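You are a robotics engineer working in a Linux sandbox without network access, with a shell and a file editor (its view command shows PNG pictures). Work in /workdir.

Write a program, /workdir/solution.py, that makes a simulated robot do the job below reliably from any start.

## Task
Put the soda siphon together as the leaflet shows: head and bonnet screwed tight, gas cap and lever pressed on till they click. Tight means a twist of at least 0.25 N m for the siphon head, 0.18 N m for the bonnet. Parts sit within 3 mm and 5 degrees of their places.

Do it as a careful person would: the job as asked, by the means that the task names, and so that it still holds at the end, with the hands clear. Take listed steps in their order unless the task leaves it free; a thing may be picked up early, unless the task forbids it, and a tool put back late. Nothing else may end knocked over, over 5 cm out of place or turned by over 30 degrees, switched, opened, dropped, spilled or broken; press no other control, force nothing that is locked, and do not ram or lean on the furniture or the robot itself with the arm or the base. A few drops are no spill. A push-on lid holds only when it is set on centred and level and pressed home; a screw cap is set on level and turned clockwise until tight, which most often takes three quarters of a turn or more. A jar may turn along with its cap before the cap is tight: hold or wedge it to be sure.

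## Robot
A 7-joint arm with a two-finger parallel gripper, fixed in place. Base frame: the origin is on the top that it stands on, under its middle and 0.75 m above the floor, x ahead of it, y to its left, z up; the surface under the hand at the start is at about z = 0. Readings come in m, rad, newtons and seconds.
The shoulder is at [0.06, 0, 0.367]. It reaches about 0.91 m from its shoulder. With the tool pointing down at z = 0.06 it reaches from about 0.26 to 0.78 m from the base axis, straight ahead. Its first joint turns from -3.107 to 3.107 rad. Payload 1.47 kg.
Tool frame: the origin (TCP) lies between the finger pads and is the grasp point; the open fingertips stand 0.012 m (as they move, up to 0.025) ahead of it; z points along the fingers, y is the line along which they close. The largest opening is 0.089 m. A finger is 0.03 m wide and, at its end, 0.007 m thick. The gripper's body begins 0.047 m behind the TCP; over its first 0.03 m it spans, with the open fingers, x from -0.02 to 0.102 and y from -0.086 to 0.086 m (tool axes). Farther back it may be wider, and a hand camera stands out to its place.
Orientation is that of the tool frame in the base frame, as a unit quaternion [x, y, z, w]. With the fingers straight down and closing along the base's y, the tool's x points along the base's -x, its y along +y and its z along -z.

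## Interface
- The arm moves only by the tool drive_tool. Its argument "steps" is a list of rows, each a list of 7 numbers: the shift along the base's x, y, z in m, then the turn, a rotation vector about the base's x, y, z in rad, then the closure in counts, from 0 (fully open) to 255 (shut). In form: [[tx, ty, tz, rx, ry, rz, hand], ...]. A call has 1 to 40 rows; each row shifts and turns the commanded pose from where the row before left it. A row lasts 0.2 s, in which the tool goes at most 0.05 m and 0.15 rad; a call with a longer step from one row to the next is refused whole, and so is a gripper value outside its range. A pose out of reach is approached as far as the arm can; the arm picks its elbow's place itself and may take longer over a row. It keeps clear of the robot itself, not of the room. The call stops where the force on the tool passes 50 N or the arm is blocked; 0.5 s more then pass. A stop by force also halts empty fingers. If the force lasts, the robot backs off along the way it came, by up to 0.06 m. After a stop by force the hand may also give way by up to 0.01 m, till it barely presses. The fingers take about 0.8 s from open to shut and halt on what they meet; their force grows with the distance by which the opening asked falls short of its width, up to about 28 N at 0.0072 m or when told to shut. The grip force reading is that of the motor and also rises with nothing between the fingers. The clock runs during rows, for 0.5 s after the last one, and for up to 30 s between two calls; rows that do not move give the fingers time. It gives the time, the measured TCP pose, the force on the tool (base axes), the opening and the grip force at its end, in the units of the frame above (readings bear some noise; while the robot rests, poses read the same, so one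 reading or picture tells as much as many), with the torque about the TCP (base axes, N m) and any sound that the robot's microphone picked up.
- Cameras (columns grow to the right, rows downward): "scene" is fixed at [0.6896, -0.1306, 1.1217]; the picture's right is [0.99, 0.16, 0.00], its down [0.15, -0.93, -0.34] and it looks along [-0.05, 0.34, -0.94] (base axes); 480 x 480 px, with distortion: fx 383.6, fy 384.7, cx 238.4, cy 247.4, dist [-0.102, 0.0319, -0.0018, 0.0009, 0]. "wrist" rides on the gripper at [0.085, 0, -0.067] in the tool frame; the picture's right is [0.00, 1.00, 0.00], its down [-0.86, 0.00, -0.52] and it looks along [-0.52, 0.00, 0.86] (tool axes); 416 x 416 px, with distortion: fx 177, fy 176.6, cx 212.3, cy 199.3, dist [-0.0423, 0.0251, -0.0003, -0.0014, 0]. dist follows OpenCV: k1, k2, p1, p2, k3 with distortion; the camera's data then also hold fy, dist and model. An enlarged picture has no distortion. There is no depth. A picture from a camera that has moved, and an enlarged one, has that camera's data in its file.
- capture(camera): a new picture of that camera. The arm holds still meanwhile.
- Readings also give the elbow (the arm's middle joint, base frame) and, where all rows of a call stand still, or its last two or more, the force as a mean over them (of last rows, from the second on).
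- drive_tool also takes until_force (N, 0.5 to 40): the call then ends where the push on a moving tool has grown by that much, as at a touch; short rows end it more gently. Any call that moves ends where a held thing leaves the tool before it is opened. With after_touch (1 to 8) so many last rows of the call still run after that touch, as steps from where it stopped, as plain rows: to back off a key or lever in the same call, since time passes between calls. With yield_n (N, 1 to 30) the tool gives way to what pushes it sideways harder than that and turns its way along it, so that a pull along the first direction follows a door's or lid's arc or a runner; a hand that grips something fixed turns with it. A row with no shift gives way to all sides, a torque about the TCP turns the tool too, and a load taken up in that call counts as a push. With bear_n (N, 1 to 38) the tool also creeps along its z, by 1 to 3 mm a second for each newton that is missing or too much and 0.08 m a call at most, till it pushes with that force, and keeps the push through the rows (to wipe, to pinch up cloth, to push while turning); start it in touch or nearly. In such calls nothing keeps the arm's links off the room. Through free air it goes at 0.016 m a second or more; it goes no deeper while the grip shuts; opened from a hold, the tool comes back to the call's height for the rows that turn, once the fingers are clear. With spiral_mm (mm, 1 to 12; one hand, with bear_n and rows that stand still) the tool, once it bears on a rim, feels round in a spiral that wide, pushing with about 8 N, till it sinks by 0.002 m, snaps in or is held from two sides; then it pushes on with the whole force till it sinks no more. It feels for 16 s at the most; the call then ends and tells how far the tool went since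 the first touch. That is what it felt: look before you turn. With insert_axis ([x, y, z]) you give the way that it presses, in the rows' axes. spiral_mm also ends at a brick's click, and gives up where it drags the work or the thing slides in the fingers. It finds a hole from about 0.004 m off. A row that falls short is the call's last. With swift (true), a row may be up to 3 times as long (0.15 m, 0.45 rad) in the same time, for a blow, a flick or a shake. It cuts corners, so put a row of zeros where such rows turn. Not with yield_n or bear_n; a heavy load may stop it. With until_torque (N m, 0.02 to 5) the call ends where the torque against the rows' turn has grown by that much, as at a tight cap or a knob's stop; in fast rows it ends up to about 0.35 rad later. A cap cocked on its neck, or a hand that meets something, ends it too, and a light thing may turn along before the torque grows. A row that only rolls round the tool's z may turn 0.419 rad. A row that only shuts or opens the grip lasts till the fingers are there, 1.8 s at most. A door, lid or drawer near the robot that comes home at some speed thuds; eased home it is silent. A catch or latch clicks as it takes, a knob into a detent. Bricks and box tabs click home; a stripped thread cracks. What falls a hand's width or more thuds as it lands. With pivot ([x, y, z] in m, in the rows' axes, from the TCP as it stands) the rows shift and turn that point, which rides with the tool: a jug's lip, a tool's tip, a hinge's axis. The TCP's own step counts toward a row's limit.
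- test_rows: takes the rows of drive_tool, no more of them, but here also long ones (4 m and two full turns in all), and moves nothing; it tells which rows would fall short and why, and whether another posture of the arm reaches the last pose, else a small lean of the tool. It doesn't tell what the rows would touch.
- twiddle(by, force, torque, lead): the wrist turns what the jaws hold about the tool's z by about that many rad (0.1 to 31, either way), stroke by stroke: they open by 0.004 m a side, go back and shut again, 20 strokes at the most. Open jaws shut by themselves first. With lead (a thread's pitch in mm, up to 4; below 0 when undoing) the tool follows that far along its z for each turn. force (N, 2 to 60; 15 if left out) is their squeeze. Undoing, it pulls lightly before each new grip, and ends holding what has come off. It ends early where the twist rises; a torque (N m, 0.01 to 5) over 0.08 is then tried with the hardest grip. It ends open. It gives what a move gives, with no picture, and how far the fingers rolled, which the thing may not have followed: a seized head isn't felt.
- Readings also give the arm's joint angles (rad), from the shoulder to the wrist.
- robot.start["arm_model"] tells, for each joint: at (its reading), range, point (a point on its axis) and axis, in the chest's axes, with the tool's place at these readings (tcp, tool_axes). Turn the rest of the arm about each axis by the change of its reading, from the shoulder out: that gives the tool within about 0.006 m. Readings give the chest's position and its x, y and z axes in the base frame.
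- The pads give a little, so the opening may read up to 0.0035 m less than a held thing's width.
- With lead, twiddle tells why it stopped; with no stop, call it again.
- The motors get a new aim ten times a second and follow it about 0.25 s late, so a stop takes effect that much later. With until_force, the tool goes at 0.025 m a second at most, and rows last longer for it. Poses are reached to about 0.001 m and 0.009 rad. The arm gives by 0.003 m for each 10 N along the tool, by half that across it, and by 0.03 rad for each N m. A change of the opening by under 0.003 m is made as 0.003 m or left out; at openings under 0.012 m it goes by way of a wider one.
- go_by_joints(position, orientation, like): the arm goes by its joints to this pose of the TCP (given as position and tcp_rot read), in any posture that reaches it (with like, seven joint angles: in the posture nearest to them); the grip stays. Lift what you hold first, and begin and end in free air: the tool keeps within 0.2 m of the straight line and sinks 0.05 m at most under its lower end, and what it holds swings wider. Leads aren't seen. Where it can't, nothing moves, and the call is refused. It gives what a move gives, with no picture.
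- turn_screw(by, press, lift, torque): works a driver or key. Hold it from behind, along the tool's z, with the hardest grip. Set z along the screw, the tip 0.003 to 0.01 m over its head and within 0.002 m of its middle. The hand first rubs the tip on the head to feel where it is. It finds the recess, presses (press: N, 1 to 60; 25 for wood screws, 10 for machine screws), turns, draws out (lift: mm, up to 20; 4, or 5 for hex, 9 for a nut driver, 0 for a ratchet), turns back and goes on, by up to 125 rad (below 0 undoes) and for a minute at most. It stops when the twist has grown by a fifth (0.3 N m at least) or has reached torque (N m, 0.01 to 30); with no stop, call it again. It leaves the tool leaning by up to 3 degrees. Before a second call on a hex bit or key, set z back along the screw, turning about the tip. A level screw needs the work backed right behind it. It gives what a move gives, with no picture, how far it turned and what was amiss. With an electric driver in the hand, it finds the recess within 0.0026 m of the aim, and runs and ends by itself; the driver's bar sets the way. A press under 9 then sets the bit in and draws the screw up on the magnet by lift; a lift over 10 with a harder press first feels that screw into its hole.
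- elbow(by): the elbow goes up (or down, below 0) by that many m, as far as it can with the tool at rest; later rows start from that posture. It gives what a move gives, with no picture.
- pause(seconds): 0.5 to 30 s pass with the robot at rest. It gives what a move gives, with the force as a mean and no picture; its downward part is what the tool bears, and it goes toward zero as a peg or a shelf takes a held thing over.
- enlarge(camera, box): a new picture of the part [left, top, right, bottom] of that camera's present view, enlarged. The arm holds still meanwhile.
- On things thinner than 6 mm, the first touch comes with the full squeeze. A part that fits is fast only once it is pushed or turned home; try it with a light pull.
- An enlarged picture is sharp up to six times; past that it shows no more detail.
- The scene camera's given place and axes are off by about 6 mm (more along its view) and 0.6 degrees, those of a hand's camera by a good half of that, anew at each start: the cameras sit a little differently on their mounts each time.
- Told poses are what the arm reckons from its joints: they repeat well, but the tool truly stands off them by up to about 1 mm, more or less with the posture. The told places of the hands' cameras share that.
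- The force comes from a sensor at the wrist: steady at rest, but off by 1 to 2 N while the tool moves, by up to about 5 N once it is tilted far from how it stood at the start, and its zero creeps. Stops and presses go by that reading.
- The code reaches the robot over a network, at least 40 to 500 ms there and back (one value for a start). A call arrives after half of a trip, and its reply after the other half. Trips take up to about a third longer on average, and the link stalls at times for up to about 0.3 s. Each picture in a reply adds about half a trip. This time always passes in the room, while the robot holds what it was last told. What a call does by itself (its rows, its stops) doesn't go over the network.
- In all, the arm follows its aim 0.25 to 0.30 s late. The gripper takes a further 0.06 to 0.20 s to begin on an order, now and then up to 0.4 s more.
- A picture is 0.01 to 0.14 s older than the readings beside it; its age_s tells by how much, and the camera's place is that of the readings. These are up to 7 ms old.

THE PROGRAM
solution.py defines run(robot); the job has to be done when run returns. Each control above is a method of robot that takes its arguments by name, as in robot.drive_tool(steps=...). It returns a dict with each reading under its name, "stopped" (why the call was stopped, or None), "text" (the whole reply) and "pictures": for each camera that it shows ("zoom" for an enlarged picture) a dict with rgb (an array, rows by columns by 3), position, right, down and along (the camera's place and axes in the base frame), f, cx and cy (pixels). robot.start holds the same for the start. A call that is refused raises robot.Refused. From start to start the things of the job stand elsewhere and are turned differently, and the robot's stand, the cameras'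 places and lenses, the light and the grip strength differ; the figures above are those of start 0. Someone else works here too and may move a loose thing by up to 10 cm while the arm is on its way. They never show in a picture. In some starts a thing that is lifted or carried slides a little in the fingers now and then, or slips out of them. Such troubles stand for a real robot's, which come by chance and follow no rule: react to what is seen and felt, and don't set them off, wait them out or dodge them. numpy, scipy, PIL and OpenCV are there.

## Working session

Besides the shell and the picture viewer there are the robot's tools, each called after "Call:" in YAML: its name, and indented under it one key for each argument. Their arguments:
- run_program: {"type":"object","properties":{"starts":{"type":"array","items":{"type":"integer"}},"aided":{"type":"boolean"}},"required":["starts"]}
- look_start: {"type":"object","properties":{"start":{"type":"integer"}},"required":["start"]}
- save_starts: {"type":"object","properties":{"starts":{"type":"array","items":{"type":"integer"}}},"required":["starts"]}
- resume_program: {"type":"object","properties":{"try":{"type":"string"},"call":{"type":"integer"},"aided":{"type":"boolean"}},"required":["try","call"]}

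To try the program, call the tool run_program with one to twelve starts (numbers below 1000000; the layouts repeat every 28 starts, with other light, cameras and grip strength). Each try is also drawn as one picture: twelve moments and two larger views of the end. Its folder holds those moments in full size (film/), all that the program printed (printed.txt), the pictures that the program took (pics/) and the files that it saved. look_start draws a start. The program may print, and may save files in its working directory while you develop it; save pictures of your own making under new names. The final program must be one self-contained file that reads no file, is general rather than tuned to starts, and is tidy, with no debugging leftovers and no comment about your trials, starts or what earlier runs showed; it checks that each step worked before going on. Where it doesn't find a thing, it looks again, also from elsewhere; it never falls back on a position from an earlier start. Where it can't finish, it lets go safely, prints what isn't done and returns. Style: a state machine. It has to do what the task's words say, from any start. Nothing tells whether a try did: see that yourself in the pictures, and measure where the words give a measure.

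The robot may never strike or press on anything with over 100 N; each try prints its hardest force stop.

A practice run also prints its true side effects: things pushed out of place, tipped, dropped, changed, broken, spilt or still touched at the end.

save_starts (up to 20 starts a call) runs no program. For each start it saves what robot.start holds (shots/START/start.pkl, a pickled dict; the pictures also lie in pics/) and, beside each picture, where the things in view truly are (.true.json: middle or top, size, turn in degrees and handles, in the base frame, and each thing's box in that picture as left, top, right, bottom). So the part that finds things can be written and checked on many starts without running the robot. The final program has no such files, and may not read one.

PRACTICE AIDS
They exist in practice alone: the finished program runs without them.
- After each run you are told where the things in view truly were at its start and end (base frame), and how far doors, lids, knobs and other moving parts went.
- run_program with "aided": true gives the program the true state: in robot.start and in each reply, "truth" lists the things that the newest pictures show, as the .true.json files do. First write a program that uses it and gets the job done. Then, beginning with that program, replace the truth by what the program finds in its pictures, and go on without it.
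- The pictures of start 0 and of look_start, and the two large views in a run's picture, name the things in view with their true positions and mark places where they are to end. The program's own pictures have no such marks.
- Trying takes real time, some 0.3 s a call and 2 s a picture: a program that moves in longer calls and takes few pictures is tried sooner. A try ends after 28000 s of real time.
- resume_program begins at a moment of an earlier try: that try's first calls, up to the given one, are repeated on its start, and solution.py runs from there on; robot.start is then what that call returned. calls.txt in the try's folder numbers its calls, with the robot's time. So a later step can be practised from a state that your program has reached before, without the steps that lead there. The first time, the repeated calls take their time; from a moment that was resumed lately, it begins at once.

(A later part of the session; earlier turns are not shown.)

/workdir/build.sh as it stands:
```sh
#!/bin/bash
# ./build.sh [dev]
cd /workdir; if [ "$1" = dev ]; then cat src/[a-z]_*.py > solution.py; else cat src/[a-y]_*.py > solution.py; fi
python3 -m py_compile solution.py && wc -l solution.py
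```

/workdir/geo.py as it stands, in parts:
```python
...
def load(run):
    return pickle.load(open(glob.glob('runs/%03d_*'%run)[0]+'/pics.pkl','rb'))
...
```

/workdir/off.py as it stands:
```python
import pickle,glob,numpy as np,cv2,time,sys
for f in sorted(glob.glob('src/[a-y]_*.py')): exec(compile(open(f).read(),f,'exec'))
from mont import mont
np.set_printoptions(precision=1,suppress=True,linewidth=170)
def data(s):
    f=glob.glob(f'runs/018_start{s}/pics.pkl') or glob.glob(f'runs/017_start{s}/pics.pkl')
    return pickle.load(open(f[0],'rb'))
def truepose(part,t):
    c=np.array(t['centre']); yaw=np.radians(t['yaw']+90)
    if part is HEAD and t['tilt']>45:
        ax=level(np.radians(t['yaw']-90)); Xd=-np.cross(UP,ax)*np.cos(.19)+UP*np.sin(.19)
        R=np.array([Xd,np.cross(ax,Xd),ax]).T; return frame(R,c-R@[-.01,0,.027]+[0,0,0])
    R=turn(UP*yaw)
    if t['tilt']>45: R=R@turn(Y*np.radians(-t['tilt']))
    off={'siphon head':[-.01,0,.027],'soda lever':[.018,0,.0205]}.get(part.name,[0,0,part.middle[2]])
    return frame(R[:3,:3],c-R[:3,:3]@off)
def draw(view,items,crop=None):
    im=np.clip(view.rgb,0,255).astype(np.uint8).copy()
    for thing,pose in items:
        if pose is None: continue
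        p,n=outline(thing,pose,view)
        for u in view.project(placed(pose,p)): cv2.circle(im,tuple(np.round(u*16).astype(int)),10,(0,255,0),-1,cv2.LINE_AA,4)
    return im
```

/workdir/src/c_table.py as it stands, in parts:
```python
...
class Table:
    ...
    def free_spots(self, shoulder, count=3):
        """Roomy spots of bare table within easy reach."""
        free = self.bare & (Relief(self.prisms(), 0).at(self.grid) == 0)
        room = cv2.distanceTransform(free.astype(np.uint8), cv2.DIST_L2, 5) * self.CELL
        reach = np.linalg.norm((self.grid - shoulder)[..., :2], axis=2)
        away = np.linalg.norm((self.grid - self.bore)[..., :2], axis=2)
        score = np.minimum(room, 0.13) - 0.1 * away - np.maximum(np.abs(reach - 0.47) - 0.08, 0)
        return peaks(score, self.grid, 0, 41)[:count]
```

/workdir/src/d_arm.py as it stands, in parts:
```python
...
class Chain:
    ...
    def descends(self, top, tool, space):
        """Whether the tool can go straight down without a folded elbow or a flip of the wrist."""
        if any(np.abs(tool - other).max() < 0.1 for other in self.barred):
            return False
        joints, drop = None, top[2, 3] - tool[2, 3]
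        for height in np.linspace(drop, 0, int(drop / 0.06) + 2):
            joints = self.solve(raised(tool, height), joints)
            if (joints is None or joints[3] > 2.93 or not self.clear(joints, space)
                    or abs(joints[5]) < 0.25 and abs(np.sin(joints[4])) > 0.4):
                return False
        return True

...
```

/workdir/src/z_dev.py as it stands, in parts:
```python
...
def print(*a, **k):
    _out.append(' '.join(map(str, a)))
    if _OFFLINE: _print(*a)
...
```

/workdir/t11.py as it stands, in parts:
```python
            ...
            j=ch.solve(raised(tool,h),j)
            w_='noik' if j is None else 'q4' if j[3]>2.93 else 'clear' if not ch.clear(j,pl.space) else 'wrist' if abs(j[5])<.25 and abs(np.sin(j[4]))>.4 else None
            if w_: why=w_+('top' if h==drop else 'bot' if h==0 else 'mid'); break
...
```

```bash
cd /workdir && cat src/f_job.py
```

```text
# ----------------------------------------------------------------------------- the job

class State(Enum):
    FIND_BOTTLE = auto()
    SURVEY = auto()
    PREPARE = auto()
    LOCATE = auto()
    PLAN = auto()
    PICK = auto()
    SET_DOWN = auto()
    PLACE = auto()
    TAMP = auto()
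    SCREW = auto()
    PRESS = auto()
    LET_GO = auto()
    CHECK = auto()
    RECOVER = auto()
    STOP = auto()


@dataclass
class Thread:
    push: float     # N with which the part is held on its thread
    twist: float    # N m at which the turning ends
    hop: float      # mm by which the open fingers rise over the part's arms to turn back


@dataclass
class Step:
    """One picture of the leaflet. Heights are those of the part's underside, in millimetres."""
    part: Thing
    base: Thing         # what it is centred on
    seat: float         # where it sits in the end
    rim: float          # where it can first meet something
    started: float      # below this it has found its way on
    deepest: float      # it is lowered no farther
    force: float        # N with which it is set on
    finish: State = State.LET_GO
    offset: float = 0   # from the axis, along the head's gas arm
    inside: bool = False
    thread: Thread = None


STEPS = (
    Step(RISER, BORE, 21, 171, 24.5, 16, 3, inside=True),
    Step(SEAL, RISER, 174, 187, 189, 172, 2.5, State.TAMP),
    Step(HEAD, BORE, 154.8, 187, 167, 157, 3, State.SCREW, thread=Thread(5, 0.40, 44)),
    Step(SPRING, HEAD, 191, 209, 200, 197, 2.5, inside=True),
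    Step(PIN, SPRING, 199, 213, 202.5, 196, 2.5, inside=True),
    Step(BONNET, HEAD, 199, 219, 206.5, 198, 7, State.SCREW, thread=Thread(9, 0.28, 1)),
    Step(CAP, HEAD, 181, 191.5, 185.5, 179, 6, State.PRESS, offset=38),
    Step(LEVER, HEAD, 216, 226, 220.5, 214, 9, State.PRESS),
)
NUDGES = [np.zeros(3)] + [level(side * 2 * np.pi / sides) * radius * MM
                          for radius, sides in ((1.3, 6), (2.6, 9)) for side in range(sides)]
TILES = [(left, 70, left + 160, 230) for left in (0, 128, 256)]
ANYWHERE = [(np.array([(-0.4, -1), (1.2, -1), (1.2, 1), (-0.4, 1)]), UNKNOWN_HEIGHT)]
HARDEST_PUSH = 45
TRIES = 6


class Job:
    """The state machine: each state is the method of its name and returns the next state."""

    def __init__(self, robot):
        self.arm, self.refused = Arm(robot), robot.Refused
        self.table, self.bore, self.neck_views = None, None, []
        self.todo = list(STEPS)
        self.early = None       # parts to fetch before the siphon stands in their way
        self.installed = {}     # poses of the parts on the siphon
        self.doubted = []       # parts, and spots at which they turned out not to be
        self.move = None
        self.held = None        # pose of the part in the tool frame
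        self.fast = False       # whether the part has been felt to be home
        self.setbacks, self.resume = 0, None

    def run(self):
        state = State.FIND_BOTTLE
        while state is not State.STOP:
            try:
                state = getattr(self, state.name.lower())()
            except (Setback, self.refused) as trouble:
                print(f"{self.part.name}, {state.name}: {trouble}")
                self.setbacks, self.resume = self.setbacks + 1, getattr(trouble, "then", None)
                state = State.RECOVER if self.setbacks < TRIES + 4 else State.STOP
        if self.todo:
            print("Not done:", ", ".join(step.part.name for step in self.todo))
        else:
            print("The siphon is put together.")

    # -- what is known

    @property
    def step(self):
        return self.todo[0]

    @property
    def part(self):
        return self.early[0] if self.early else self.step.part

    @property
    def carried(self):
        return self.arm.pose @ self.held

    def space(self, without=None):
        return Space(self.table.prisms(without) if self.table else ANYWHERE)

    def seat(self):
        """The pose in which the step's part is to end."""
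        step = self.step
        base = self.installed.get(step.base, shift(self.bore))
        return at_height(base @ shift(X * step.offset * MM), step.seat * MM)

    def install(self, part, pose):
        """Notes a part as standing straight on its seat, under its gripped section."""
        seat = next(step.seat for step in STEPS if step.part is part) * MM
        pose = shift(placed(pose, UP * part.grip * MM)) @ turn(UP * heading(pose[:3, 0]))
        self.installed[part] = self.table.parts[part] = at_height(pose, seat)

    def close_ups(self, point, radius, height, count=2):
        return self.arm.look_round(point, height, count, self.space(), self.space(without=self.part),
                                   lambda: [self.arm.close_up(point, radius)])

    def sweep(self, point):
        return self.arm.look_round(point, 0.42, 4, self.space(), Space([]),
                                   lambda: [self.arm.picture(tile) for tile in TILES])

    # -- finding things

    def find_bottle(self):
        arm, overviews = self.arm, []
        side = np.copysign(0.5 + 0.25 * (self.setbacks % 3), arm.pose[1, 3])
        for azimuth in np.linspace(side, -side, 2 + self.setbacks):
            position = arm.chain.shoulder * (1, 1, 0) + 0.32 * level(azimuth) + 0.45 * UP
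            arm.travel(looking(position, 0.6 * azimuth, 0.2), self.space())
            overviews.append(arm.picture((58, 10, 358, 310)))
        arm.eye.learn_tint(overviews)
        for spot in bottle_spots(overviews):
            self.neck_views = self.close_ups(spot, 0.04, 0.42, 4)
            self.bore = calibrate(arm.eye, self.neck_views, spot)
            if self.bore is not None:
                return State.SURVEY
        raise Setback("the bottle is not to be seen", State.FIND_BOTTLE)

    def survey(self):
        """Maps the table; for a part that does not show, looks again from other places."""
        parts = [step.part for step in self.todo if step.part not in self.installed]
        views = self.sweep(self.bore)
        self.table = Table(views, self.bore)
        self.table.parts.update(self.installed)
        self.table.search(parts, views, self.doubted)
        stations = [spot for part, spot in self.doubted if part is self.part][-1:]
        stations += [self.bore + 0.25 * level(self.setbacks + side * np.pi / 2) for side in range(4)]
        for station in stations:
            if self.part not in self.table.parts:
                self.table.search(parts, self.sweep(station), self.doubted)
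        if self.part not in self.table.parts:
            raise Setback("it is not to be seen", State.SURVEY)
        return State.PREPARE if self.early is None else State.LOCATE

    def prepare(self):
        """Refines the camera's mounting from close by and sees which parts have to go first."""
        arm, table = self.arm, self.table
        views = self.neck_views + self.close_ups(self.bore, 0.035, 0.23, 4)
        bore = calibrate(arm.eye, views, self.bore)
        if bore is None:
            raise Setback("the views of the bottle's neck do not agree", State.FIND_BOTTLE)
        self.bore, self.early = bore, []
        siphon = prisms_of(SIPHON.pieces, at_height(shift(bore), 0))
        for part in (SPRING, PIN, BONNET, CAP, LEVER):
            if (part in table.parts
                    and not Planner(part, table, arm.chain, siphon).fetch(table.parts[part])
                    and Planner(part, table, arm.chain).fetch(table.parts[part])):
                self.early.append(part)
        return State.LOCATE

    def locate(self):
        """Measures the part's pose from two opposite sides."""
        part, table = self.part, self.table
        if part not in table.parts:
            return State.SURVEY
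        guess = table.parts[part]
        spot, radius = showing(part, guess)
        views = self.close_ups(spot, radius + 0.012, 0.2 + spot[2] / 2)
        if racked(part, guess):
            pose, score = racked_riser(guess, views)
        else:
            score, pose = recognise(part, views, table.below(spot), 0.012)
        if score < 0.35:
            self.doubted.append((part, spot))
            raise Setback("it is not where it was seen", State.SURVEY)
        table.parts[part] = pose
        return State.PLAN

    # -- handling a part

    def plan(self):
        part, step = self.part, self.step
        pose, planner = self.table.parts[part], Planner(part, self.table, self.arm.chain)
        if self.early:
            self.move = planner.fetch(pose)
        elif part in self.installed:
            self.move = next(planner.moves(pose, [pose], True, 0), None)
        else:
            seat = at_height(self.seat(), max(step.deepest, step.seat) * MM)
            yaws = [0] if part is LEVER else np.arange(12) * np.pi / 6
            self.move = planner.plan(pose, [seat @ turn(UP * yaw) for yaw in yaws],
                                     np.pi / 2 + 0.01 if step.inside else 0)
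        if self.move is None:
            self.early = self.early[1:]
            raise Setback("there is no way to take it", None if part in self.installed else State.SURVEY)
        return State.PICK

    def pick(self):
        arm, part, move, space = self.arm, self.part, self.move, self.space()
        pose = self.table.parts[part]
        arm.travel(space.hover(pose @ move.grip, opened_from(move.width).whole), space)
        if part in self.installed:
            self.take(pose)
            return State.SCREW if self.step.thread else State.PRESS
        self.last_look(pose)
        self.take(pose)
        return State.PLACE if move.final else State.SET_DOWN

    def last_look(self, pose):
        """Makes sure from above the part that it has not been moved meanwhile."""
        arm, part = self.arm, self.part
        spot, radius = showing(part, pose)
        if arm.awkwardness(arm.pose, spot, self.space(without=part)) < 0.8:
            seen, support = fit(part, pose, [arm.close_up(spot, radius)],
                                (3 * MM, 3 * MM, 0.3 * MM, 0.005, 0.005, 0.1), 3 * MM,
                                POST_HEIGHT if racked(part, pose) else -1)
            if support < 0.3 or flat_distance(placed(seen, part.middle), spot) > 4 * MM:
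                raise Setback("it has been moved")

    def take(self, pose, gap=GAP):
        """Comes straight down and grips the part, which is at this pose."""
        arm, width, tool = self.arm, self.move.width, pose @ self.move.grip
        arm.jaws(width + gap)
        arm.settle(at_height(tool, arm.pose[2, 3]))
        arm.go(tool, 0.005, until_force=5)
        arm.settle(tool)
        arm.tare()
        arm.jaws(max(width - self.part.squeeze * MM, 0))
        arm.news = ""
        if not self.holding() or arm.opening > width + 3 * MM:
            raise Setback(f"the fingers shut to {arm.opening / MM:.1f} mm")
        held = inverse(arm.pose) @ pose
        self.held = shift(Y * (inverse(self.move.grip) - held)[1, 3]) @ held

    def holding(self):
        """Whether something keeps the fingers apart; the soft seal hardly does."""
        arm = self.arm
        return "left the tool" not in arm.news and (
            self.part is SEAL or arm.opening > (arm.asked + self.move.width) / 2 - 0.3 * MM)

    def carry(self, goal):
        """Brings the part over the goal and sees how it sits in the fingers by then."""
        arm, space = self.arm, self.space(without=self.part)
        load = placed(self.held, self.part.corners)
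        arm.go(space.hover(arm.pose, arm.bulk(load)), 0.02)
        arm.travel(space.hover(goal @ inverse(self.held), arm.bulk(load)), space, load)
        if not self.holding():
            raise Setback("it has slipped out of the fingers")
        self.regard()

    def regard(self):
        """Corrects the part's pose in the hand; it can only slide and swing between the pads."""
        arm, part, guess = self.arm, self.part, self.carried
        view = arm.close_up(placed(guess, part.middle), 1.2 * part.size + 0.008)
        across = arm.pose[:3, 1]
        along = level(heading(across) - np.pi / 2)
        doubt = (0.4 * MM, 0.2 * MM, 0.7 * MM, 0.002, 0.04 if part is RISER else 0.006,
                 0.002 if part.round or lean(guess) > 0.3 else 0.1)
        sightings = []
        for slide in (0, 3, 6, 9):
            pose, support = fit(part, raised(guess, -slide * MM), [view], doubt, 2 * MM,
                                axes=np.array([along, across, np.cross(along, across)]).T,
                                centre=placed(arm.pose, UP * 0.02))
            sightings.append((support - 0.12 * (slide > 0), pose))
        support, pose = max(sightings, key=first)
        if support > 0.4:
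            self.held = inverse(arm.pose) @ pose

    def set_down(self):
        """Sets the part on a spot of the table, from where it can be taken anew."""
        arm, part, goal = self.arm, self.part, self.move.goal
        self.carry(goal)
        tool = goal @ inverse(self.held)
        if not arm.glide(raised(tool, 6 * MM), 0.005, until_force=4):
            arm.settle(raised(tool, 6 * MM))
            arm.glide(raised(tool, -6 * MM), 0.002, until_force=2.5)
        if goal is not self.table.parts[part]:
            self.table.parts[part], self.early = goal, self.early[1:]
        self.release()
        return State.LOCATE

    def release(self):
        self.held = None
        self.arm.jaws(self.move.width + GAP)
        self.arm.withdraw(self.space())

    def place(self):
        """Lowers the part into its place; where it lands on a rim, feels for the way nearby."""
        arm, step, goal = self.arm, self.step, self.move.goal
        if step.thread:
            goal = goal @ turn(UP * (arm.chain.solve(goal @ self.move.grip)[6] + TWIST_LIMIT))
        self.carry(goal)
        gripped = placed(self.held, UP * step.part.grip * MM)
        for nudge in NUDGES:
            over, down = (at_height(shift(nudge) @ goal, height * MM) @ inverse(self.held)
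                          for height in (step.rim + 4, step.deepest))
            arm.glide(over, 0.005, until_force=step.force + 2)
            arm.settle(over, gripped)
            arm.tare()
            arm.glide(at_height(arm.pose, down[2, 3]), 0.002, until_force=step.force)
            if not self.holding():
                raise Setback("it has slipped out of the fingers")
            if self.carried[2, 3] < step.started * MM:
                self.install(step.part, self.carried)
                self.fast = step.finish is State.LET_GO
                return step.finish
        raise Setback("it does not go on")

    # -- bringing a part home

    def tamp(self):
        """Lets the seal spring back to round, then pushes it down with the fingertips."""
        arm, top = self.arm, (self.step.seat + 8) * MM + fingertip(0.017)
        self.held = None
        arm.jaws(self.move.width + GAP)
        over = at_height(frame(arm.pose[:3, :3], self.seat()[:3, 3]), top + 0.02)
        arm.go(at_height(arm.pose, over[2, 3]), 0.01)
        arm.jaws(0.017)
        arm.settle(over)
        arm.glide(at_height(arm.pose, top - 6 * MM), 0.002, until_force=5)
        self.fast = abs(arm.pose[2, 3] - top) < 3 * MM
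        self.release()
        return State.CHECK

    def screw(self):
        """Turns clockwise, stroke by stroke, until a fresh push meets the twist at once."""
        arm, thread = self.arm, self.step.thread
        for _ in range(14):
            start, pivot = arm.joints[6], (self.carried - arm.pose)[:3, 3] * (1, 1, 0)
            stopped = arm.roll(max(TWIST_LIMIT - start, 0), 0.05, pivot=pivot.tolist(),
                               bear_n=thread.push, until_torque=thread.twist)
            if "torque" not in str(stopped):
                self.regrip()
            elif arm.joints[6] - start < 0.4:
                self.fast = True
                return State.LET_GO
        raise Setback("it does not get tight")

    def regrip(self):
        """Takes a new grip, turned back as far as the part's shape and the wrist allow."""
        arm, part, twist = self.arm, self.part, self.arm.joints[6]
        back = twist + TWIST_LIMIT if part.round else np.pi * (twist > 0.2)
        pose = at_height(self.seat(), self.carried[2, 3]) @ turn(
            UP * (heading(self.carried[:3, 0]) - heading(self.seat()[:3, 0]) + back))
        self.install(part, self.carried)
        self.held = None
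        arm.jaws(self.move.width + 2 * GAP)
        arm.go(raised(arm.pose, self.step.thread.hop * MM))
        arm.roll(-back, 0.4)
        self.take(pose, 2 * GAP)

    def press(self):
        """Pushes harder and harder, along a line that does not tip the bottle, until it clicks."""
        arm, slant = self.arm, self.seat()[:3, 0] * self.step.offset / 250
        for _ in range(25):
            arm.bear(HARDEST_PUSH + 1, slant)
            self.fast = self.fast or "snap" in arm.news or "click" in arm.news
            if (self.fast or arm.force[2] > HARDEST_PUSH
                    or self.carried[2, 3] < (self.step.seat - 4) * MM):
                break
        for _ in range(12):
            if arm.force[2] > 2:
                arm.bear(0, slant)
        return State.LET_GO

    def let_go(self):
        self.install(self.part, self.carried)
        self.release()
        return State.CHECK

    def check(self):
        """Sees from two sides whether the part sits in its place."""
        step, part, installed = self.step, self.part, self.installed
        views = self.close_ups(placed(installed[part], UP * part.grip * MM),
                               0.075 if HEAD in installed else 0.035, 0.27)
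        if HEAD in installed and part is not HEAD:
            self.install(HEAD, seated(HEAD, installed[HEAD], views)[0])
        pose, support = seated(part, installed[part], views, step.rim * MM if step.inside else -1)
        if support < 0.3:
            del installed[part], self.table.parts[part]
            raise Setback("it is not in its place", State.SURVEY)
        self.install(part, pose)
        off = at_height(installed[part], pose[2, 3])[:3, 3] - self.seat()[:3, 3]
        if not self.fast or np.linalg.norm(off) > 2.7 * MM:
            if step.finish not in (State.SCREW, State.PRESS):
                self.table.parts[part] = at_height(installed.pop(part), pose[2, 3])
            raise Setback(f"it is not home; off by {np.round(off / MM, 1)} mm", State.PLAN)
        self.todo.pop(0)
        self.setbacks, self.doubted = 0, []
        return State.LOCATE if self.todo else State.STOP

    def recover(self):
        """Puts back what the hand holds, gets clear, and begins the step anew or gives up."""
        arm, part = self.arm, self.part
        if self.held is not None and part not in self.installed:
            if not self.holding():
                self.resume = State.SURVEY
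            elif self.setbacks < TRIES + 2:
                self.move.goal = self.table.parts[part]
                return State.SET_DOWN
            else:
                arm.glide(at_height(arm.pose, 0), 0.005, until_force=3)
        if arm.asked < WIDEST:
            self.release()
        if self.setbacks >= TRIES:
            return State.STOP
        if self.resume:
            return self.resume
        if self.early is None:
            return State.FIND_BOTTLE
        return State.CHECK if part in self.installed else State.LOCATE


def run(robot):
    Job(robot).run()
```

```bash
cd /workdir && python3 - <<'E'
import re
p='src/d_arm.py'; s=open(p).read()
s=s.replace("joints[3] > 2.93","joints[3] > 2.98"); open(p,'w').write(s)
p='src/c_table.py'; s=open(p).read()
s=s.replace('''        """Roomy spots of bare table within easy reach."""''','''        """Roomy spots of bare table within easy reach, ahead of the robot if there are any."""''')
s=s.replace('''        score = np.minimum(room, 0.13) - 0.1 * away - np.maximum(np.abs(reach - 0.47) - 0.08, 0)
''','''        score = (np.minimum(room, 0.13) - 0.1 * away - np.maximum(np.abs(reach - 0.47) - 0.08, 0)
                 - 0.2 * np.maximum(0.2 - self.grid[..., 0], 0))
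''')
open(p,'w').write(s)
E
sed -i 's/j\[3\]>2.93/j[3]>2.98/' t11.py; python3 t10.py 18 2 9; ./build.sh dev
```

```text
18: early valve spring True 1s |seal FAIL 1s |head 60>30S 0>0 1s | pin 30>30 2s
2: |head 30>60S 0>0 1s |nnet 30>30S 0>0 1s |ever 45>45S 0>0 0s
9: |seal 45>45S 0>0 0s |head 62>30S 0>0 1s | pin 15>15 1s |nnet 30>30S 0>0 0s |ever 45>45S 0>0 1s
1698 solution.py
```

```bash
cd /workdir && python3 t11.py 18:eal
```

```text
18:eal [181. -38.   0.] [456.  -38.7 170. ]
45 noiktop z [-69.  17. -71.] x [-69.  17.  71.] top 0.093 jtop None jbot None
45 noiktop z [-62.  34. -71.] x [-62.  34.  71.] top 0.177 jtop None jbot None
45 noiktop z [-71.  -1. -71.] x [-71.  -1.  71.] top 0.093 jtop None jbot None
45 noiktop z [-51.  49. -71.] x [-51.  49.  71.] top 0.186 jtop None jbot None
60 noikmid z [-74. -45. -50.] x [-43. -26.  87.] top 0.517 jtop [ 30. -40.   0. 207. -33. 248. 275.] jbot None
60 noiktop z [-45.  74. -50.] x [-26.  43.  87.] top 0.191 jtop None jbot None
60 noiktop z [-62.  60. -50.] x [-36.  35.  87.] top 0.183 jtop None jbot None
60 noiktop z [-83. -24. -50.] x [-48. -14.  87.] top 0.09 jtop None jbot None
60 noiktop z [-87.  -2. -50.] x [-50.  -1.  87.] top 0.09 jtop None jbot None
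60 noiktop z [-76.  42. -50.] x [-44.  24.  87.] top 0.163 jtop None jbot None
60 noiktop z [-84.  21. -50.] x [-49.  12.  87.] top 0.09 jtop None jbot None
45 noiktop z [-68. -19. -71.] x [-68. -19.  71.] top 0.093 jtop None jbot None
45 noikmid z [-61. -36. -71.] x [-61. -36.  71.] top 0.528 jtop [ 25. -55.   0. 203. -30. 240. 271.] jbot None
45 noikmid z [-49. -51. -71.] x [-49. -51.  71.] top 0.541 jtop [ 44. -61.   0. 204. -39. 242. 258.] jbot None
30 q4mid z [-49.  12. -87.] x [ 84. -21. -50.] top 0.178 jtop [-28. -48.   0. 295.  -2. 119.  -2.] jbot [-29.  30.  -0. 293.  -5.  44.   1.]
30 q4mid z [-44.  24. -87.] x [ 76. -42. -50.] top 0.185 jtop [-40. -51.  -0. 295.   6. 122.   7.] jbot [-36.  30.   0. 293.  18.  44.  -3.]
30 q4top z [-50.  -1. -87.] x [ 87.   2. -50.] top 0.094 jtop [-18.  -7.   0. 299. -14.  74.  -6.] jbot [-22.  30.  -0. 293. -28.  44.   5.]
30 q4mid z [-36.  35. -87.] x [ 62. -60. -50.] top 0.192 jtop [-52. -56.  -0. 296.  13. 125.  18.] jbot [-42.  30.   0. 293.  41.  44.  -7.]
30 q4mid z [-48. -14. -87.] x [ 83.  24. -50.] top 0.526 jtop [  2. -69.   0. 204. -17. 229. -34.] jbot [-15.  30.  -0. 294. -52.  44.   9.]
30 q4mid z [-43. -26. -87.] x [ 74.  45. -50.] top 0.53 jtop [ 16. -72.   0. 205. -24. 228. -49.] jbot [ -9.  30.  -0. 295. -76.  44.  14.]
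30 q4mid z [-43. -26. -87.] x [-74. -45.  50.] top 0.533 jtop [ 16. -72.   0. 204. -25. 229. 265.] jbot None
[((30, 'q4mid'), 6), ((30, 'q4top'), 1), ((45, 'noikmid'), 2), ((45, 'noiktop'), 5), ((60, 'noikmid'), 1), ((60, 'noiktop'), 6)]
```

Call:
look_start:
  start: 18

```text
time: 0.0
position: [0.4657, 0.253, 0.3805]
tcp_rot: [0.0, 1.0, 0.0, 0.0]
contact_force: [0.0, 0.0, 0.0]
ft_torque: [0.0, 0.0, 0.0]
opening: 0.0889
grip_force: 0.1
joint angles: [0.459, 0.0, 0.098, 1.887, 0.0, 1.257, -2.585]
elbow: [0.105, 0.028, 0.6599]
chest position: [0.0, -0.0001, 0.3671]
chest axes: [[1.0, 0.0004, 0.0], [-0.0004, 1.0, 0.0], [0.0, 0.0, 1.0]]
pictures: runs/021_start18/pics/000_scene.png, runs/021_start18/pics/000_wrist.png
```

View /workdir/runs/021_start18/pics/000_scene.png

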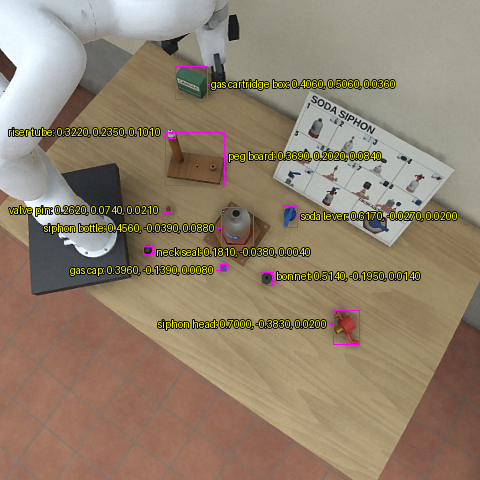

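```bash
cd /workdir && python3 -c "
import pickle
s=pickle.load(open('shots/18/start.pkl','rb')); print(s['arm_model'])"; grep -n "meet the robot" -r runs/019*/dev.txt runs/019*/printed.txt | head -3
```

```text
{'at': [0.4592, 0.0, 0.09774, 1.88618, 0.00017, 1.25576, -2.58431], 'range': [[-3.05433, 3.05433], [-2.02458, 2.05949], [-3.05433, 3.05433], [-0.05236, 3.15905], [-3.05433, 3.05433], [-1.65806, 3.10669], [-3.05433, 3.05433]], 'point': [[0.06, 0.0, 0.0], [0.06, 0.0, 0.0], [0.06, 0.0, 0.293], [0.1046, 0.0278, 0.293], [0.4014, 0.2126, 0.2605], [0.4014, 0.2126, 0.2605], [0.4659, 0.2527, 0.1634]], 'axis': [[0.0, 0.0, 1.0], [-0.4432, 0.8964, 0.0], [0.0, 0.0, 1.0], [-0.5286, 0.8489, 0.0], [0.807, 0.5025, -0.3102], [-0.5285, 0.8489, 0.0002], [-0.0004, 0.0, -1.0]], 'slides': [False, False, False, False, False, False, False], 'tcp': [0.4658, 0.2527, 0.0136], 'tool_axes': [[-1.0, 0.0004, 0.0004], [0.0004, 1.0, 0.0], [-0.0004, 0.0, -1.0]]}grep: runs/019*/dev.txt: No such file or directory
```

```bash
cd /workdir && sed -i 's/joints\[3\] > 2.98/joints[3] > 3.01/' src/d_arm.py && sed -i 's/j\[3\]>2.98/j[3]>3.01/' t11.py && python3 t10.py 18 && ./build.sh dev
```

```text
18: early valve spring True 1s |seal 30>30S 0>0 1s |head 60>30S 0>0 1s | pin 30>30 2s
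1698 solution.py
```

Call:
run_program:
  starts: [1,3,4,18]
  aided: true

```text
start 1: the program ran to its end; ended at 891 s after 476 calls; force stops 0; side effects: none; picture: runs/022_start1/film.png
truly, at the start (base frame, m): riser tube middle [0.69, -0.37, 0.101], turned -164.0 degrees; neck seal middle [0.373, -0.443, 0.004], turned -144.0 degrees; valve spring middle [0.723, -0.232, 0.011], turned 90.0 degrees; valve pin middle [0.342, -0.18, 0.021], turned -112.0 degrees; siphon head middle [0.271, -0.337, 0.02], turned 83.0 degrees; bonnet middle [0.42, -0.17, 0.014], turned 51.0 degrees; gas cap middle [0.448, -0.064, 0.008], turned 107.0 degrees; soda lever middle [0.091, -0.306, 0.02], turned -136.0 degrees; siphon bottle middle [0.45, -0.295, 0.088], turned 180.0 degrees
truly, at the end (base frame, m): valve pin middle [0.45, -0.294, 0.22], turned -59.0 degrees; siphon head middle [0.454, -0.303, 0.182], turned 28.0 degrees; bonnet middle [0.45, -0.295, 0.212], turned 143.0 degrees; gas cap middle [0.432, -0.261, 0.189], turned 43.0 degrees; soda lever middle [0.442, -0.279, 0.236], turned 29.0 degrees; siphon bottle middle [0.45, -0.295, 0.088], turned -179.0 degrees; peg board middle [0.633, -0.371, 0.084], turned -164.0 degrees
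The siphon is put together.
calls 476 t=891 cpu 50

start 3: the program ran to its end; ended at 2007 s after 1326 calls; force stops 0; side effects: none; picture: runs/022_start3/film.png
truly, at the start (base frame, m): riser tube middle [0.256, 0.459, 0.101], turned -6.0 degrees; neck seal middle [0.499, 0.179, 0.004], turned 87.0 degrees; valve spring middle [0.456, 0.197, 0.011], turned 117.0 degrees; valve pin middle [0.335, 0.212, 0.021], turned -62.0 degrees; siphon head middle [0.643, 0.377, 0.02], turned 133.0 degrees; bonnet middle [0.589, 0.176, 0.014], turned 131.0 degrees; gas cap middle [0.57, 0.231, 0.008], turned 82.0 degrees; soda lever middle [0.735, 0.252, 0.02], turned 65.0 degrees; siphon bottle middle [0.45, 0.295, 0.088], turned 0.0 degrees; peg board middle [0.309, 0.439, 0.084], turned -6.0 degrees
truly, at the end (base frame, m): valve pin middle [0.45, 0.296, 0.22], turned -145.0 degrees; siphon head middle [0.459, 0.297, 0.182], turned 100.0 degrees; bonnet middle [0.45, 0.295, 0.212], turned -36.0 degrees; gas cap middle [0.415, 0.287, 0.201], turned -57.0 degrees; soda lever middle [0.735, 0.252, 0.02], turned 65.0 degrees; siphon bottle middle [0.45, 0.295, 0.088], turned 0.0 degrees; peg board middle [0.309, 0.439, 0.084], turned -6.0 degrees
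gas cap, PLACE: a move was cut short (the held thing left the tool; the commanded pose is now the measured one
gas cap, PLACE: it does not go on
gas cap, PLACE: it does not go on
gas cap, PLACE: it does not go on
gas cap, PLACE: it does not go on
gas cap, PLACE: it does not go on
gas cap, PLACE: it does not go on
gas cap, PLACE: it does not go on
Not done: gas cap, soda lever
calls 1326 t=2007 cpu 70

start 4: the program ran to its end; ended at 1001 s after 498 calls; force stops 0; side effects: none; picture: runs/022_start4/film.png
truly, at the start (base frame, m): riser tube middle [0.656, -0.268, 0.101], turned -152.0 degrees; neck seal middle [0.464, -0.287, 0.004], turned 104.0 degrees; valve spring middle [0.587, -0.422, 0.011], turned 158.0 degrees; valve pin middle [0.583, -0.154, 0.021], turned -125.0 degrees; siphon head middle [0.013, -0.325, 0.02], turned 116.0 degrees; bonnet middle [0.211, -0.434, 0.014], turned -157.0 degrees; gas cap middle [0.484, -0.175, 0.008], turned 168.0 degrees; soda lever middle [0.121, -0.364, 0.02], turned 27.0 degrees; siphon bottle middle [0.35, -0.295, 0.088], turned 180.0 degrees
truly, at the end (base frame, m): valve pin middle [0.349, -0.295, 0.22], turned -72.0 degrees; siphon head middle [0.353, -0.304, 0.182], turned 19.0 degrees; bonnet middle [0.35, -0.295, 0.212], turned -86.0 degrees; gas cap middle [0.337, -0.259, 0.189], turned 67.0 degrees; soda lever middle [0.344, -0.278, 0.236], turned 19.0 degrees; siphon bottle middle [0.35, -0.295, 0.088], turned -179.0 degrees; peg board middle [0.6, -0.281, 0.084], turned -152.0 degrees; leaflet middle [0.086, -0.604, 0.133], turned 178.0 degrees
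siphon head, SET_DOWN: a move was cut short (stopped in row 1: the held thing left the tool; the commanded pos
The siphon is put together.
calls 498 t=1000 cpu 70

start 18: the program ran to its end; ended at 735 s after 299 calls; force stops 0; side effects: none; picture: runs/022_start18/film.png
truly, at the start (base frame, m): riser tube middle [0.322, 0.235, 0.101], turned -20.0 degrees; neck seal middle [0.181, -0.038, 0.004], turned 121.0 degrees; valve spring middle [0.427, 0.031, 0.016], turned 119.0 degrees; valve pin middle [0.262, 0.074, 0.021], turned 51.0 degrees; siphon head middle [0.7, -0.383, 0.02], turned -71.0 degrees; bonnet middle [0.514, -0.195, 0.014], turned 35.0 degrees; gas cap middle [0.396, -0.139, 0.008], turned -87.0 degrees; soda lever middle [0.617, -0.027, 0.02], turned 146.0 degrees; peg board middle [0.369, 0.202, 0.084], turned -20.0 degrees; siphon bottle middle [0.456, -0.039, 0.088], turned -45.0 degrees; gas cartridge box middle [0.406, 0.506, 0.036], turned -39.0 degrees
truly, at the end (base frame, m): riser tube middle [0.434, 0.254, 0.016], turned -85.0 degrees; neck seal middle [0.181, -0.038, 0.004], turned 121.0 degrees; valve spring middle [0.394, -0.281, 0.011], turned 177.0 degrees; valve pin middle [0.262, 0.074, 0.021], turned 51.0 degrees; siphon head middle [0.7, -0.383, 0.02], turned -71.0 degrees; bonnet middle [0.514, -0.195, 0.014], turned 35.0 degrees; gas cap middle [0.396, -0.139, 0.008], turned -87.0 degrees; soda lever middle [0.617, -0.027, 0.02], turned 146.0 degrees; peg board middle [0.367, 0.204, 0.084], turned -19.0 degrees; siphon bottle middle [0.456, -0.04, 0.088], turned -45.0 degrees; gas cartridge box middle [0.406, 0.506, 0.036], turned -39.0 degrees
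riser tube, PLACE: it does not go on
riser tube, LOCATE: it is not where it was seen
riser tube, LOCATE: it is not where it was seen
riser tube, LOCATE: it is not where it was seen
riser tube, LOCATE: it is not where it was seen
riser tube, LOCATE: it is not where it was seen
Not done: riser tube, neck seal, siphon head, valve spring, valve pin, bonnet, gas cap, soda lever
calls 299 t=734 cpu 103
```

```bash
cd /workdir && cat runs/022_start1/dev.txt | cut -c1-200
```

```text
[0 t=0] find_bottle riser tube
[12 t=22] survey riser tube
    riser tube [ 693.1 -370.5] e3 | neck seal [ 371.3 -444.6] e2 | siphon head [ 269.1 -337.6] e2 | valve spring [ 726.4 -230.7] e4 | valve pin [ 340. -179.] e2 | bonnet [ 419.1 -168.7] e2 | gas cap [
[28 t=35] prepare riser tube
    bore [ 449.8 -294.9  170. ] [0.45, -0.295, 0.088] mount [-0.9 -0.4  4.  -5.8  4.  -0.2] early []
[36 t=60] locate riser tube
    located sup 0.77 moved [-2.3  0.4  0.1] err [ 0.7 -0.1  0.1] lean 0.0/0
[40 t=79] plan riser tube
    tilt 15>15 width 12.0 final True goal [ 449.8 -294.9   21. ]
[40 t=79] pick riser tube
    pre-grasp sup 0.91 moved [-0.9  0.4  0.2] err [-0.1  0.4  0.2] lean 0.0/0
    grip 12.0 20.6 F [0. 0. 0.]
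[46 t=90] place riser tube
    held sups [0.46, 0.47, 0.37, 0.36] open 12.0 moved [-0.2 -0.2  0.3] before: err [-0.2  1.   0.1] lean 0.2/0 after: err [-0.4  0.7  0.4] lean 0.2/0
    touch True part z 21.6 tool [ 450.  -300.4  204.3] F [0.  0.2 0.7]
[58 t=122] let_go riser tube
[61 t=126] check riser tube
    check riser tube sup 0.89 moved [-0.3  0.   0.3] yaw 0.2 err [-0.3  0.1  0.3] lean 0.0/0
[65 t=133] locate neck seal
    located sup 0.89  err [-0.3  0.7  0. ] lean 0.1/0
[71 t=143] plan neck seal
    tilt 0>0 width 26.0 final True goal [ 449.7 -294.9  174. ]
[71 t=143] pick neck seal
    pre-grasp sup 0.97 moved [-0.6 -0.2  0.1] err [-0.8  0.5  0.1] lean 0.1/0
    grip 24.5 0.2 F [0.1 0.1 0. ]
[79 t=155] place neck seal
    held sups [0.89, 0.44, 0.49, 0.39] open 24.5 moved [-0.3 -0.1  0.4] before: err [-0.6  0.6  0.1] lean 0.3/0 after: err [-0.9  0.5  0.5] lean 0.3/0
    touch False part z 171.5 tool [ 450.  -294.4  198. ] F [ 0.3 -0.1  0. ]
[92 t=172] tamp neck seal
    touch True  tool [ 450.  -295.2  206.8] F [ 0.2 -0.2  0.6]
[100 t=186] check neck seal
    check neck seal sup 0.87 moved [ 0.4 -0.6  0.4] yaw -2.2 err [-0.  -0.1  0.4] lean 0.0/0
[104 t=192] locate siphon head
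    located sup 0.69  err [ 0.7  1.3 -0. ] lean 90.3/90 yaw -0.1
[108 t=200] plan siphon head
    tilt 48>45 width 21.6 final False goal [ 594.6 -114.9    0. ]
[108 t=200] pick siphon head
    pre-grasp sup 0.87 moved [ 0.8 -0.5  0.1] err [1.5 0.8 0. ] lean 90.3/90 yaw -0.7
    grip 21.3 27.6 F [ 0.  -0.1  0. ]
[124 t=226] set_down siphon head
    held sups [0.56, 0.62, 0.36, 0.24] open 21.3 moved [-0.8 -0.1 -0.3] before: err [-0.2  0.5  0.6] lean 0.2/0 yaw -0.1 after: err [-0.9  0.4  0.3] lean 0.3/0 yaw 2.4
    touch True part z 0.0 tool [ 585.6 -129.3   64.6] F [ 2.7 -0.6  0.7]
[137 t=245] locate siphon head
    located sup 0.58  err [-0.8  0.8  0.1] lean 0.2/0 yaw -0.2
[141 t=252] plan siphon head
    tilt 0>0 width 43.6 final True goal [ 449.8 -294.9  157. ]
[141 t=252] pick siphon head
    pre-grasp sup 0.73 moved [0.  0.1 0.2] err [-0.8  0.9  0.3] lean 0.1/0 yaw -0.2
    grip 44.0 27.6 F [ 0.  -0.1  0. ]
[147 t=264] place siphon head
    held sups [0.82, 0.5, 0.52, 0.51] open 44.0 moved [-0.1  0.2  0.7] before: err [-0.3  0.8 -0.3] lean 0.1/0 yaw -0.1 after: err [-0.4  1.1  0.4] lean 0.1/0 yaw -0.3
    touch True part z 168.4 tool [ 449.9 -295.3  203.9] F [ 0.1 -0.1 -0.1]
    touch True part z 169.4 tool [ 450.7 -294.8  204.9] F [-0.3 -0.1  0.9]
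    touch True part z 168.8 tool [ 450.1 -293.9  204.3] F [ 0.  -0.4  0.1]
    touch True part z 163.4 tool [ 449.2 -295.   198.9] F [-0.4 -0.3  0.8]
[171 t=303] screw siphon head
    roll 5.73 q7 2.621 part z 160.6 F [-2.5 -1.2  4.9] T [0.05, 0.04, 0.03] 
    grip 44.0 22.2 F [0.4 1.  0.1]
    roll 3.24 q7 2.648 part z 159.3 F [-1.4  1.4  3.1] T [0.06, -0.03, 0.04] 
    grip 44.0 22.1 F [0.5 1.  0.1]
    roll 3.18 q7 2.615 part z 158.0 F [0.4 2.2 4.2] T [0.02, 0.09, 0.03] 
    grip 44.0 22.3 F [ 0.  -1.1 -0.1]
    roll 3.17 q7 2.604 part z 156.4 F [-0.7  0.5  3. ] T [0.05, 0.0, 0.04] 
    grip 44.0 27.7 F [0. 0. 0.]
    roll 3.16 q7 0.201 part z 156.2 F [0.8 0.1 0.1] T [0.06, -0.05, 0.0] stopped in row 13: the torque grew by the amount asked; the 
    roll 2.65 q7 0.274 part z 156.2 F [-0.1  0.4  0.6] T [0.0, 0.0, -0.02] stopped in row 3: the torque grew by the amount asked; the c
[234 t=445] let_go siphon head
[237 t=449] check siphon head
    check siphon head sup 0.72 moved [-0.1  1.8  1.1] yaw 5.1 err [ 0.8 -0.1  0.9] lean 0.2/0 yaw -0.2
[241 t=456] locate valve spring
    located sup 0.60  err [-0.1  0.2  0. ] lean 0.4/0
[245 t=464] plan valve spring
    tilt 0>0 width 11.6 final True goal [ 449.8 -294.5  197. ]
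[245 t=464] pick valve spring
    pre-grasp sup 0.63 moved [-0.1 -0.3 -0.1] err [-0.1 -0.2 -0.1] lean 0.4/0
    grip 12.0 17.7 F [0. 0. 0.]
[261 t=486] place valve spring
    held sups [0.8, 0.61, 0.54, 0.61] open 12.0 moved [-0.  -0.5  0.1] before: err [ 0.4  1.4 -0.4] lean 0.1/1 after: err [ 0.3  0.9 -0.2] lean 0.1/1
    touch False part z 197.5 tool [ 449.8 -294.6  236.5] F [ 0.1 -0.1  0. ]
[273 t=506] let_go valve spring
[276 t=509] check valve spring
    check siphon head sup 0.71 moved [-0.1  0.2  0.9] yaw 0.0 err [0.8 0.  0.7] lean 0.2/0 yaw -0.2
    check valve spring sup 0.72 moved [-0.1  1.   0.3] yaw -0.1 err [-0.1  0.2  0.3] lean 0.0/0
[280 t=516] locate valve pin
    located sup 0.74  err [-0.5 -0.2  0. ] lean 0.1/0
[284 t=524] plan valve pin
    tilt 0>0 width 6.8 final True goal [ 449.9 -293.8  199. ]
[284 t=524] pick valve pin
    pre-grasp sup 0.92 moved [-0.4  0.   0. ] err [-0.8 -0.1  0. ] lean 0.1/0
    grip 6.7 27.3 F [ 0.  -0.2  0.1]
[291 t=540] place valve pin
    held sups [0.61, 0.46, 0.42, 0.39] open 6.7 moved [-0.1 -0.2  0.4] before: err [ 0.6 -0.5 -0.4] lean 0.1/0 after: err [ 0.4 -0.7  0. ] lean 0.1/0
    touch True part z 199.1 tool [ 449.8 -293.8  249.1] F [-0.1  0.1  0.9]
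[299 t=553] let_go valve pin
[302 t=557] check valve pin
    check siphon head sup 0.72 moved [-0.   0.   1.6] yaw -0.0 err [0.7 0.  1.4] lean 0.1/0 yaw -0.2
    check valve pin sup 0.95 moved [0.1 0.7 0.8] yaw -0.7 err [-0.1 -0.1  0.8] lean 0.1/0
[306 t=564] locate bonnet
    located sup 0.82  err [-0.4  0.2 -0.5] lean 0.1/0
[311 t=572] plan bonnet
    tilt 0>0 width 30.8 final True goal [ 449.8 -294.3  199. ]
[311 t=572] pick bonnet
    pre-grasp sup 0.86 moved [-0.3  0.2  0.1] err [-0.7  0.3 -0.3] lean 0.1/0
    grip 30.5 27.5 F [ 0.  -0.2  0.1]
[326 t=595] place bonnet
    held sups [0.83, 0.38, 0.29, 0.29] open 30.5 moved [-0.3  0.1  1.3] before: err [0.2 0.3 0. ] lean 0.1/0 after: err [-0.1  0.3  1.3] lean 0.2/0
    touch True part z 204.2 tool [ 450.4 -294.8  237.7] F [-0.9 -0.2  0.5]
[339 t=615] screw bonnet
    roll 5.71 q7 2.747 part z 202.9 F [ 1.2 -0.1  8.8] T [-0.05, -0.03, 0.02] 
    grip 30.7 27.5 F [-0.2  0.   0.4]
    roll 5.61 q7 2.751 part z 201.9 F [-2.9  1.6  8. ] T [0.04, 0.05, 0.03] 
    grip 30.7 27.3 F [0.1 0.1 0.2]
    roll 5.60 q7 2.74 part z 199.8 F [-1.5  1.8  8.9] T [-0.03, 0.02, 0.01] 
    grip 30.7 27.1 F [-0.1 -0.1 -0.1]
    roll 5.60 q7 -0.286 part z 198.1 F [-1.2  0.6  1. ] T [0.07, 0.1, -0.03] stopped in row 13: the torque grew by the amount asked; the 
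    roll 3.14 q7 -0.25 part z 198.1 F [0.1 0.4 0.4] T [-0.04, 0.02, -0.01] stopped in row 3: the torque grew by the amount asked; the c
[385 t=752] let_go bonnet
[388 t=756] check bonnet
    check siphon head sup 0.57 moved [0.9 0.2 1.3] yaw 6.6 err [ 0.4 -0.4  1.1] lean 0.2/0 yaw -0.2
    check bonnet sup 0.88 moved [-2.6  1.1  0.4] yaw -1.1 err [-0.2  0.3  0.9] lean 0.0/0
[392 t=763] locate gas cap
    located sup 0.83  err [-0.9 -0.2 -0.5] lean 0.1/0
[396 t=770] plan gas cap
    tilt 0>0 width 18.0 final True goal [ 432.1 -261.   181. ]
[396 t=770] pick gas cap
    pre-grasp sup 0.97 moved [-0.8  0.3  0.2] err [-1.7  0.1 -0.3] lean 0.1/0
    grip 18.0 20.2 F [0. 0. 0.]
[407 t=785] place gas cap
    held sups [0.95, 0.9, 0.28, 0.29] open 18.0 moved [0.  0.1 0.4] before: err [-0.   0.7 -0.1] lean 0.3/0 after: err [0.  0.8 0.3] lean 0.3/0
    touch True part z 182.7 tool [ 432.3 -261.6  216.6] F [-0.3  0.1  0.8]
[415 t=797] press gas cap
    bear F [0.5 1.6 3.9] part z 182.6 open 18.0
    bear F [-1.6  0.9  7.5] part z 182.6 open 18.0
    bear F [-2.1  2.5 10.9] part z 182.4 open 18.0
    bear F [-3.5  2.9 13.9] part z 182.1 open 18.0
      heard snap at call 420
    bear F [-4.4  3.2 14.6] part z 180.5 open 18.0
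[423 t=810] let_go gas cap
[426 t=814] check gas cap
    check siphon head sup 0.45 moved [ 0.4 -0.4  2.7] yaw 0.9 err [ 0.9 -0.8  2.5] lean 0.1/0 yaw 0.6
    check gas cap sup 0.98 moved [ 1.  -0.4  0.8] yaw 1.2 err [-0.1 -0.1  0.3] lean 0.0/0
[431 t=821] locate soda lever
    located sup 0.83  err [ 0.3 -0.1  0.5] lean 0.1/0 yaw 0.1
[436 t=830] plan soda lever
    tilt 0>0 width 38.8 final True goal [ 450.1 -295.   216. ]
[436 t=830] pick soda lever
    pre-grasp sup 0.75 moved [0.4 0.2 0.2] err [0.7 0.1 0.7] lean 0.2/0 yaw -0.1
    grip 38.7 27.2 F [0.2 0.  0.4]
[447 t=847] place soda lever
    held sups [0.77, 0.65, 0.53, 0.32] open 38.7 moved [-0.4  0.5  0.1] before: err [ 0.7 -0.5  0.5] lean 0.3/0 yaw 0.4 after: err [ 0.3 -0.   0.7] lean 0.3/0 yaw 0.1
    touch False part z 217.2 tool [ 450.6 -295.5  243.2] F [-1.6  1.5  5.4]
[458 t=863] press soda lever
    bear F [-2.1  2.3 10.2] part z 217.2 open 38.7
    bear F [-3.   2.5 13.2] part z 217.1 open 38.7
    bear F [-3.4  2.5 14.8] part z 216.9 open 38.7
    bear F [-3.5  3.4 17.9] part z 216.9 open 38.7
      heard snap at call 463
    bear F [-4.4  3.3 19.7] part z 215.9 open 38.7
[467 t=877] let_go soda lever
[470 t=882] check soda lever
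    check siphon head sup 0.43 moved [-0.1  0.9  1.4] yaw -0.4 err [0.8 0.  1.2] lean 0.1/0 yaw 0.2
    check soda lever sup 0.89 moved [ 1.1 -1.6  0.3] yaw 0.2 err [-0.5  0.6  0.8] lean 0.1/0 yaw -0.3
The siphon is put together.
calls 476 t=891 cpu 50
```

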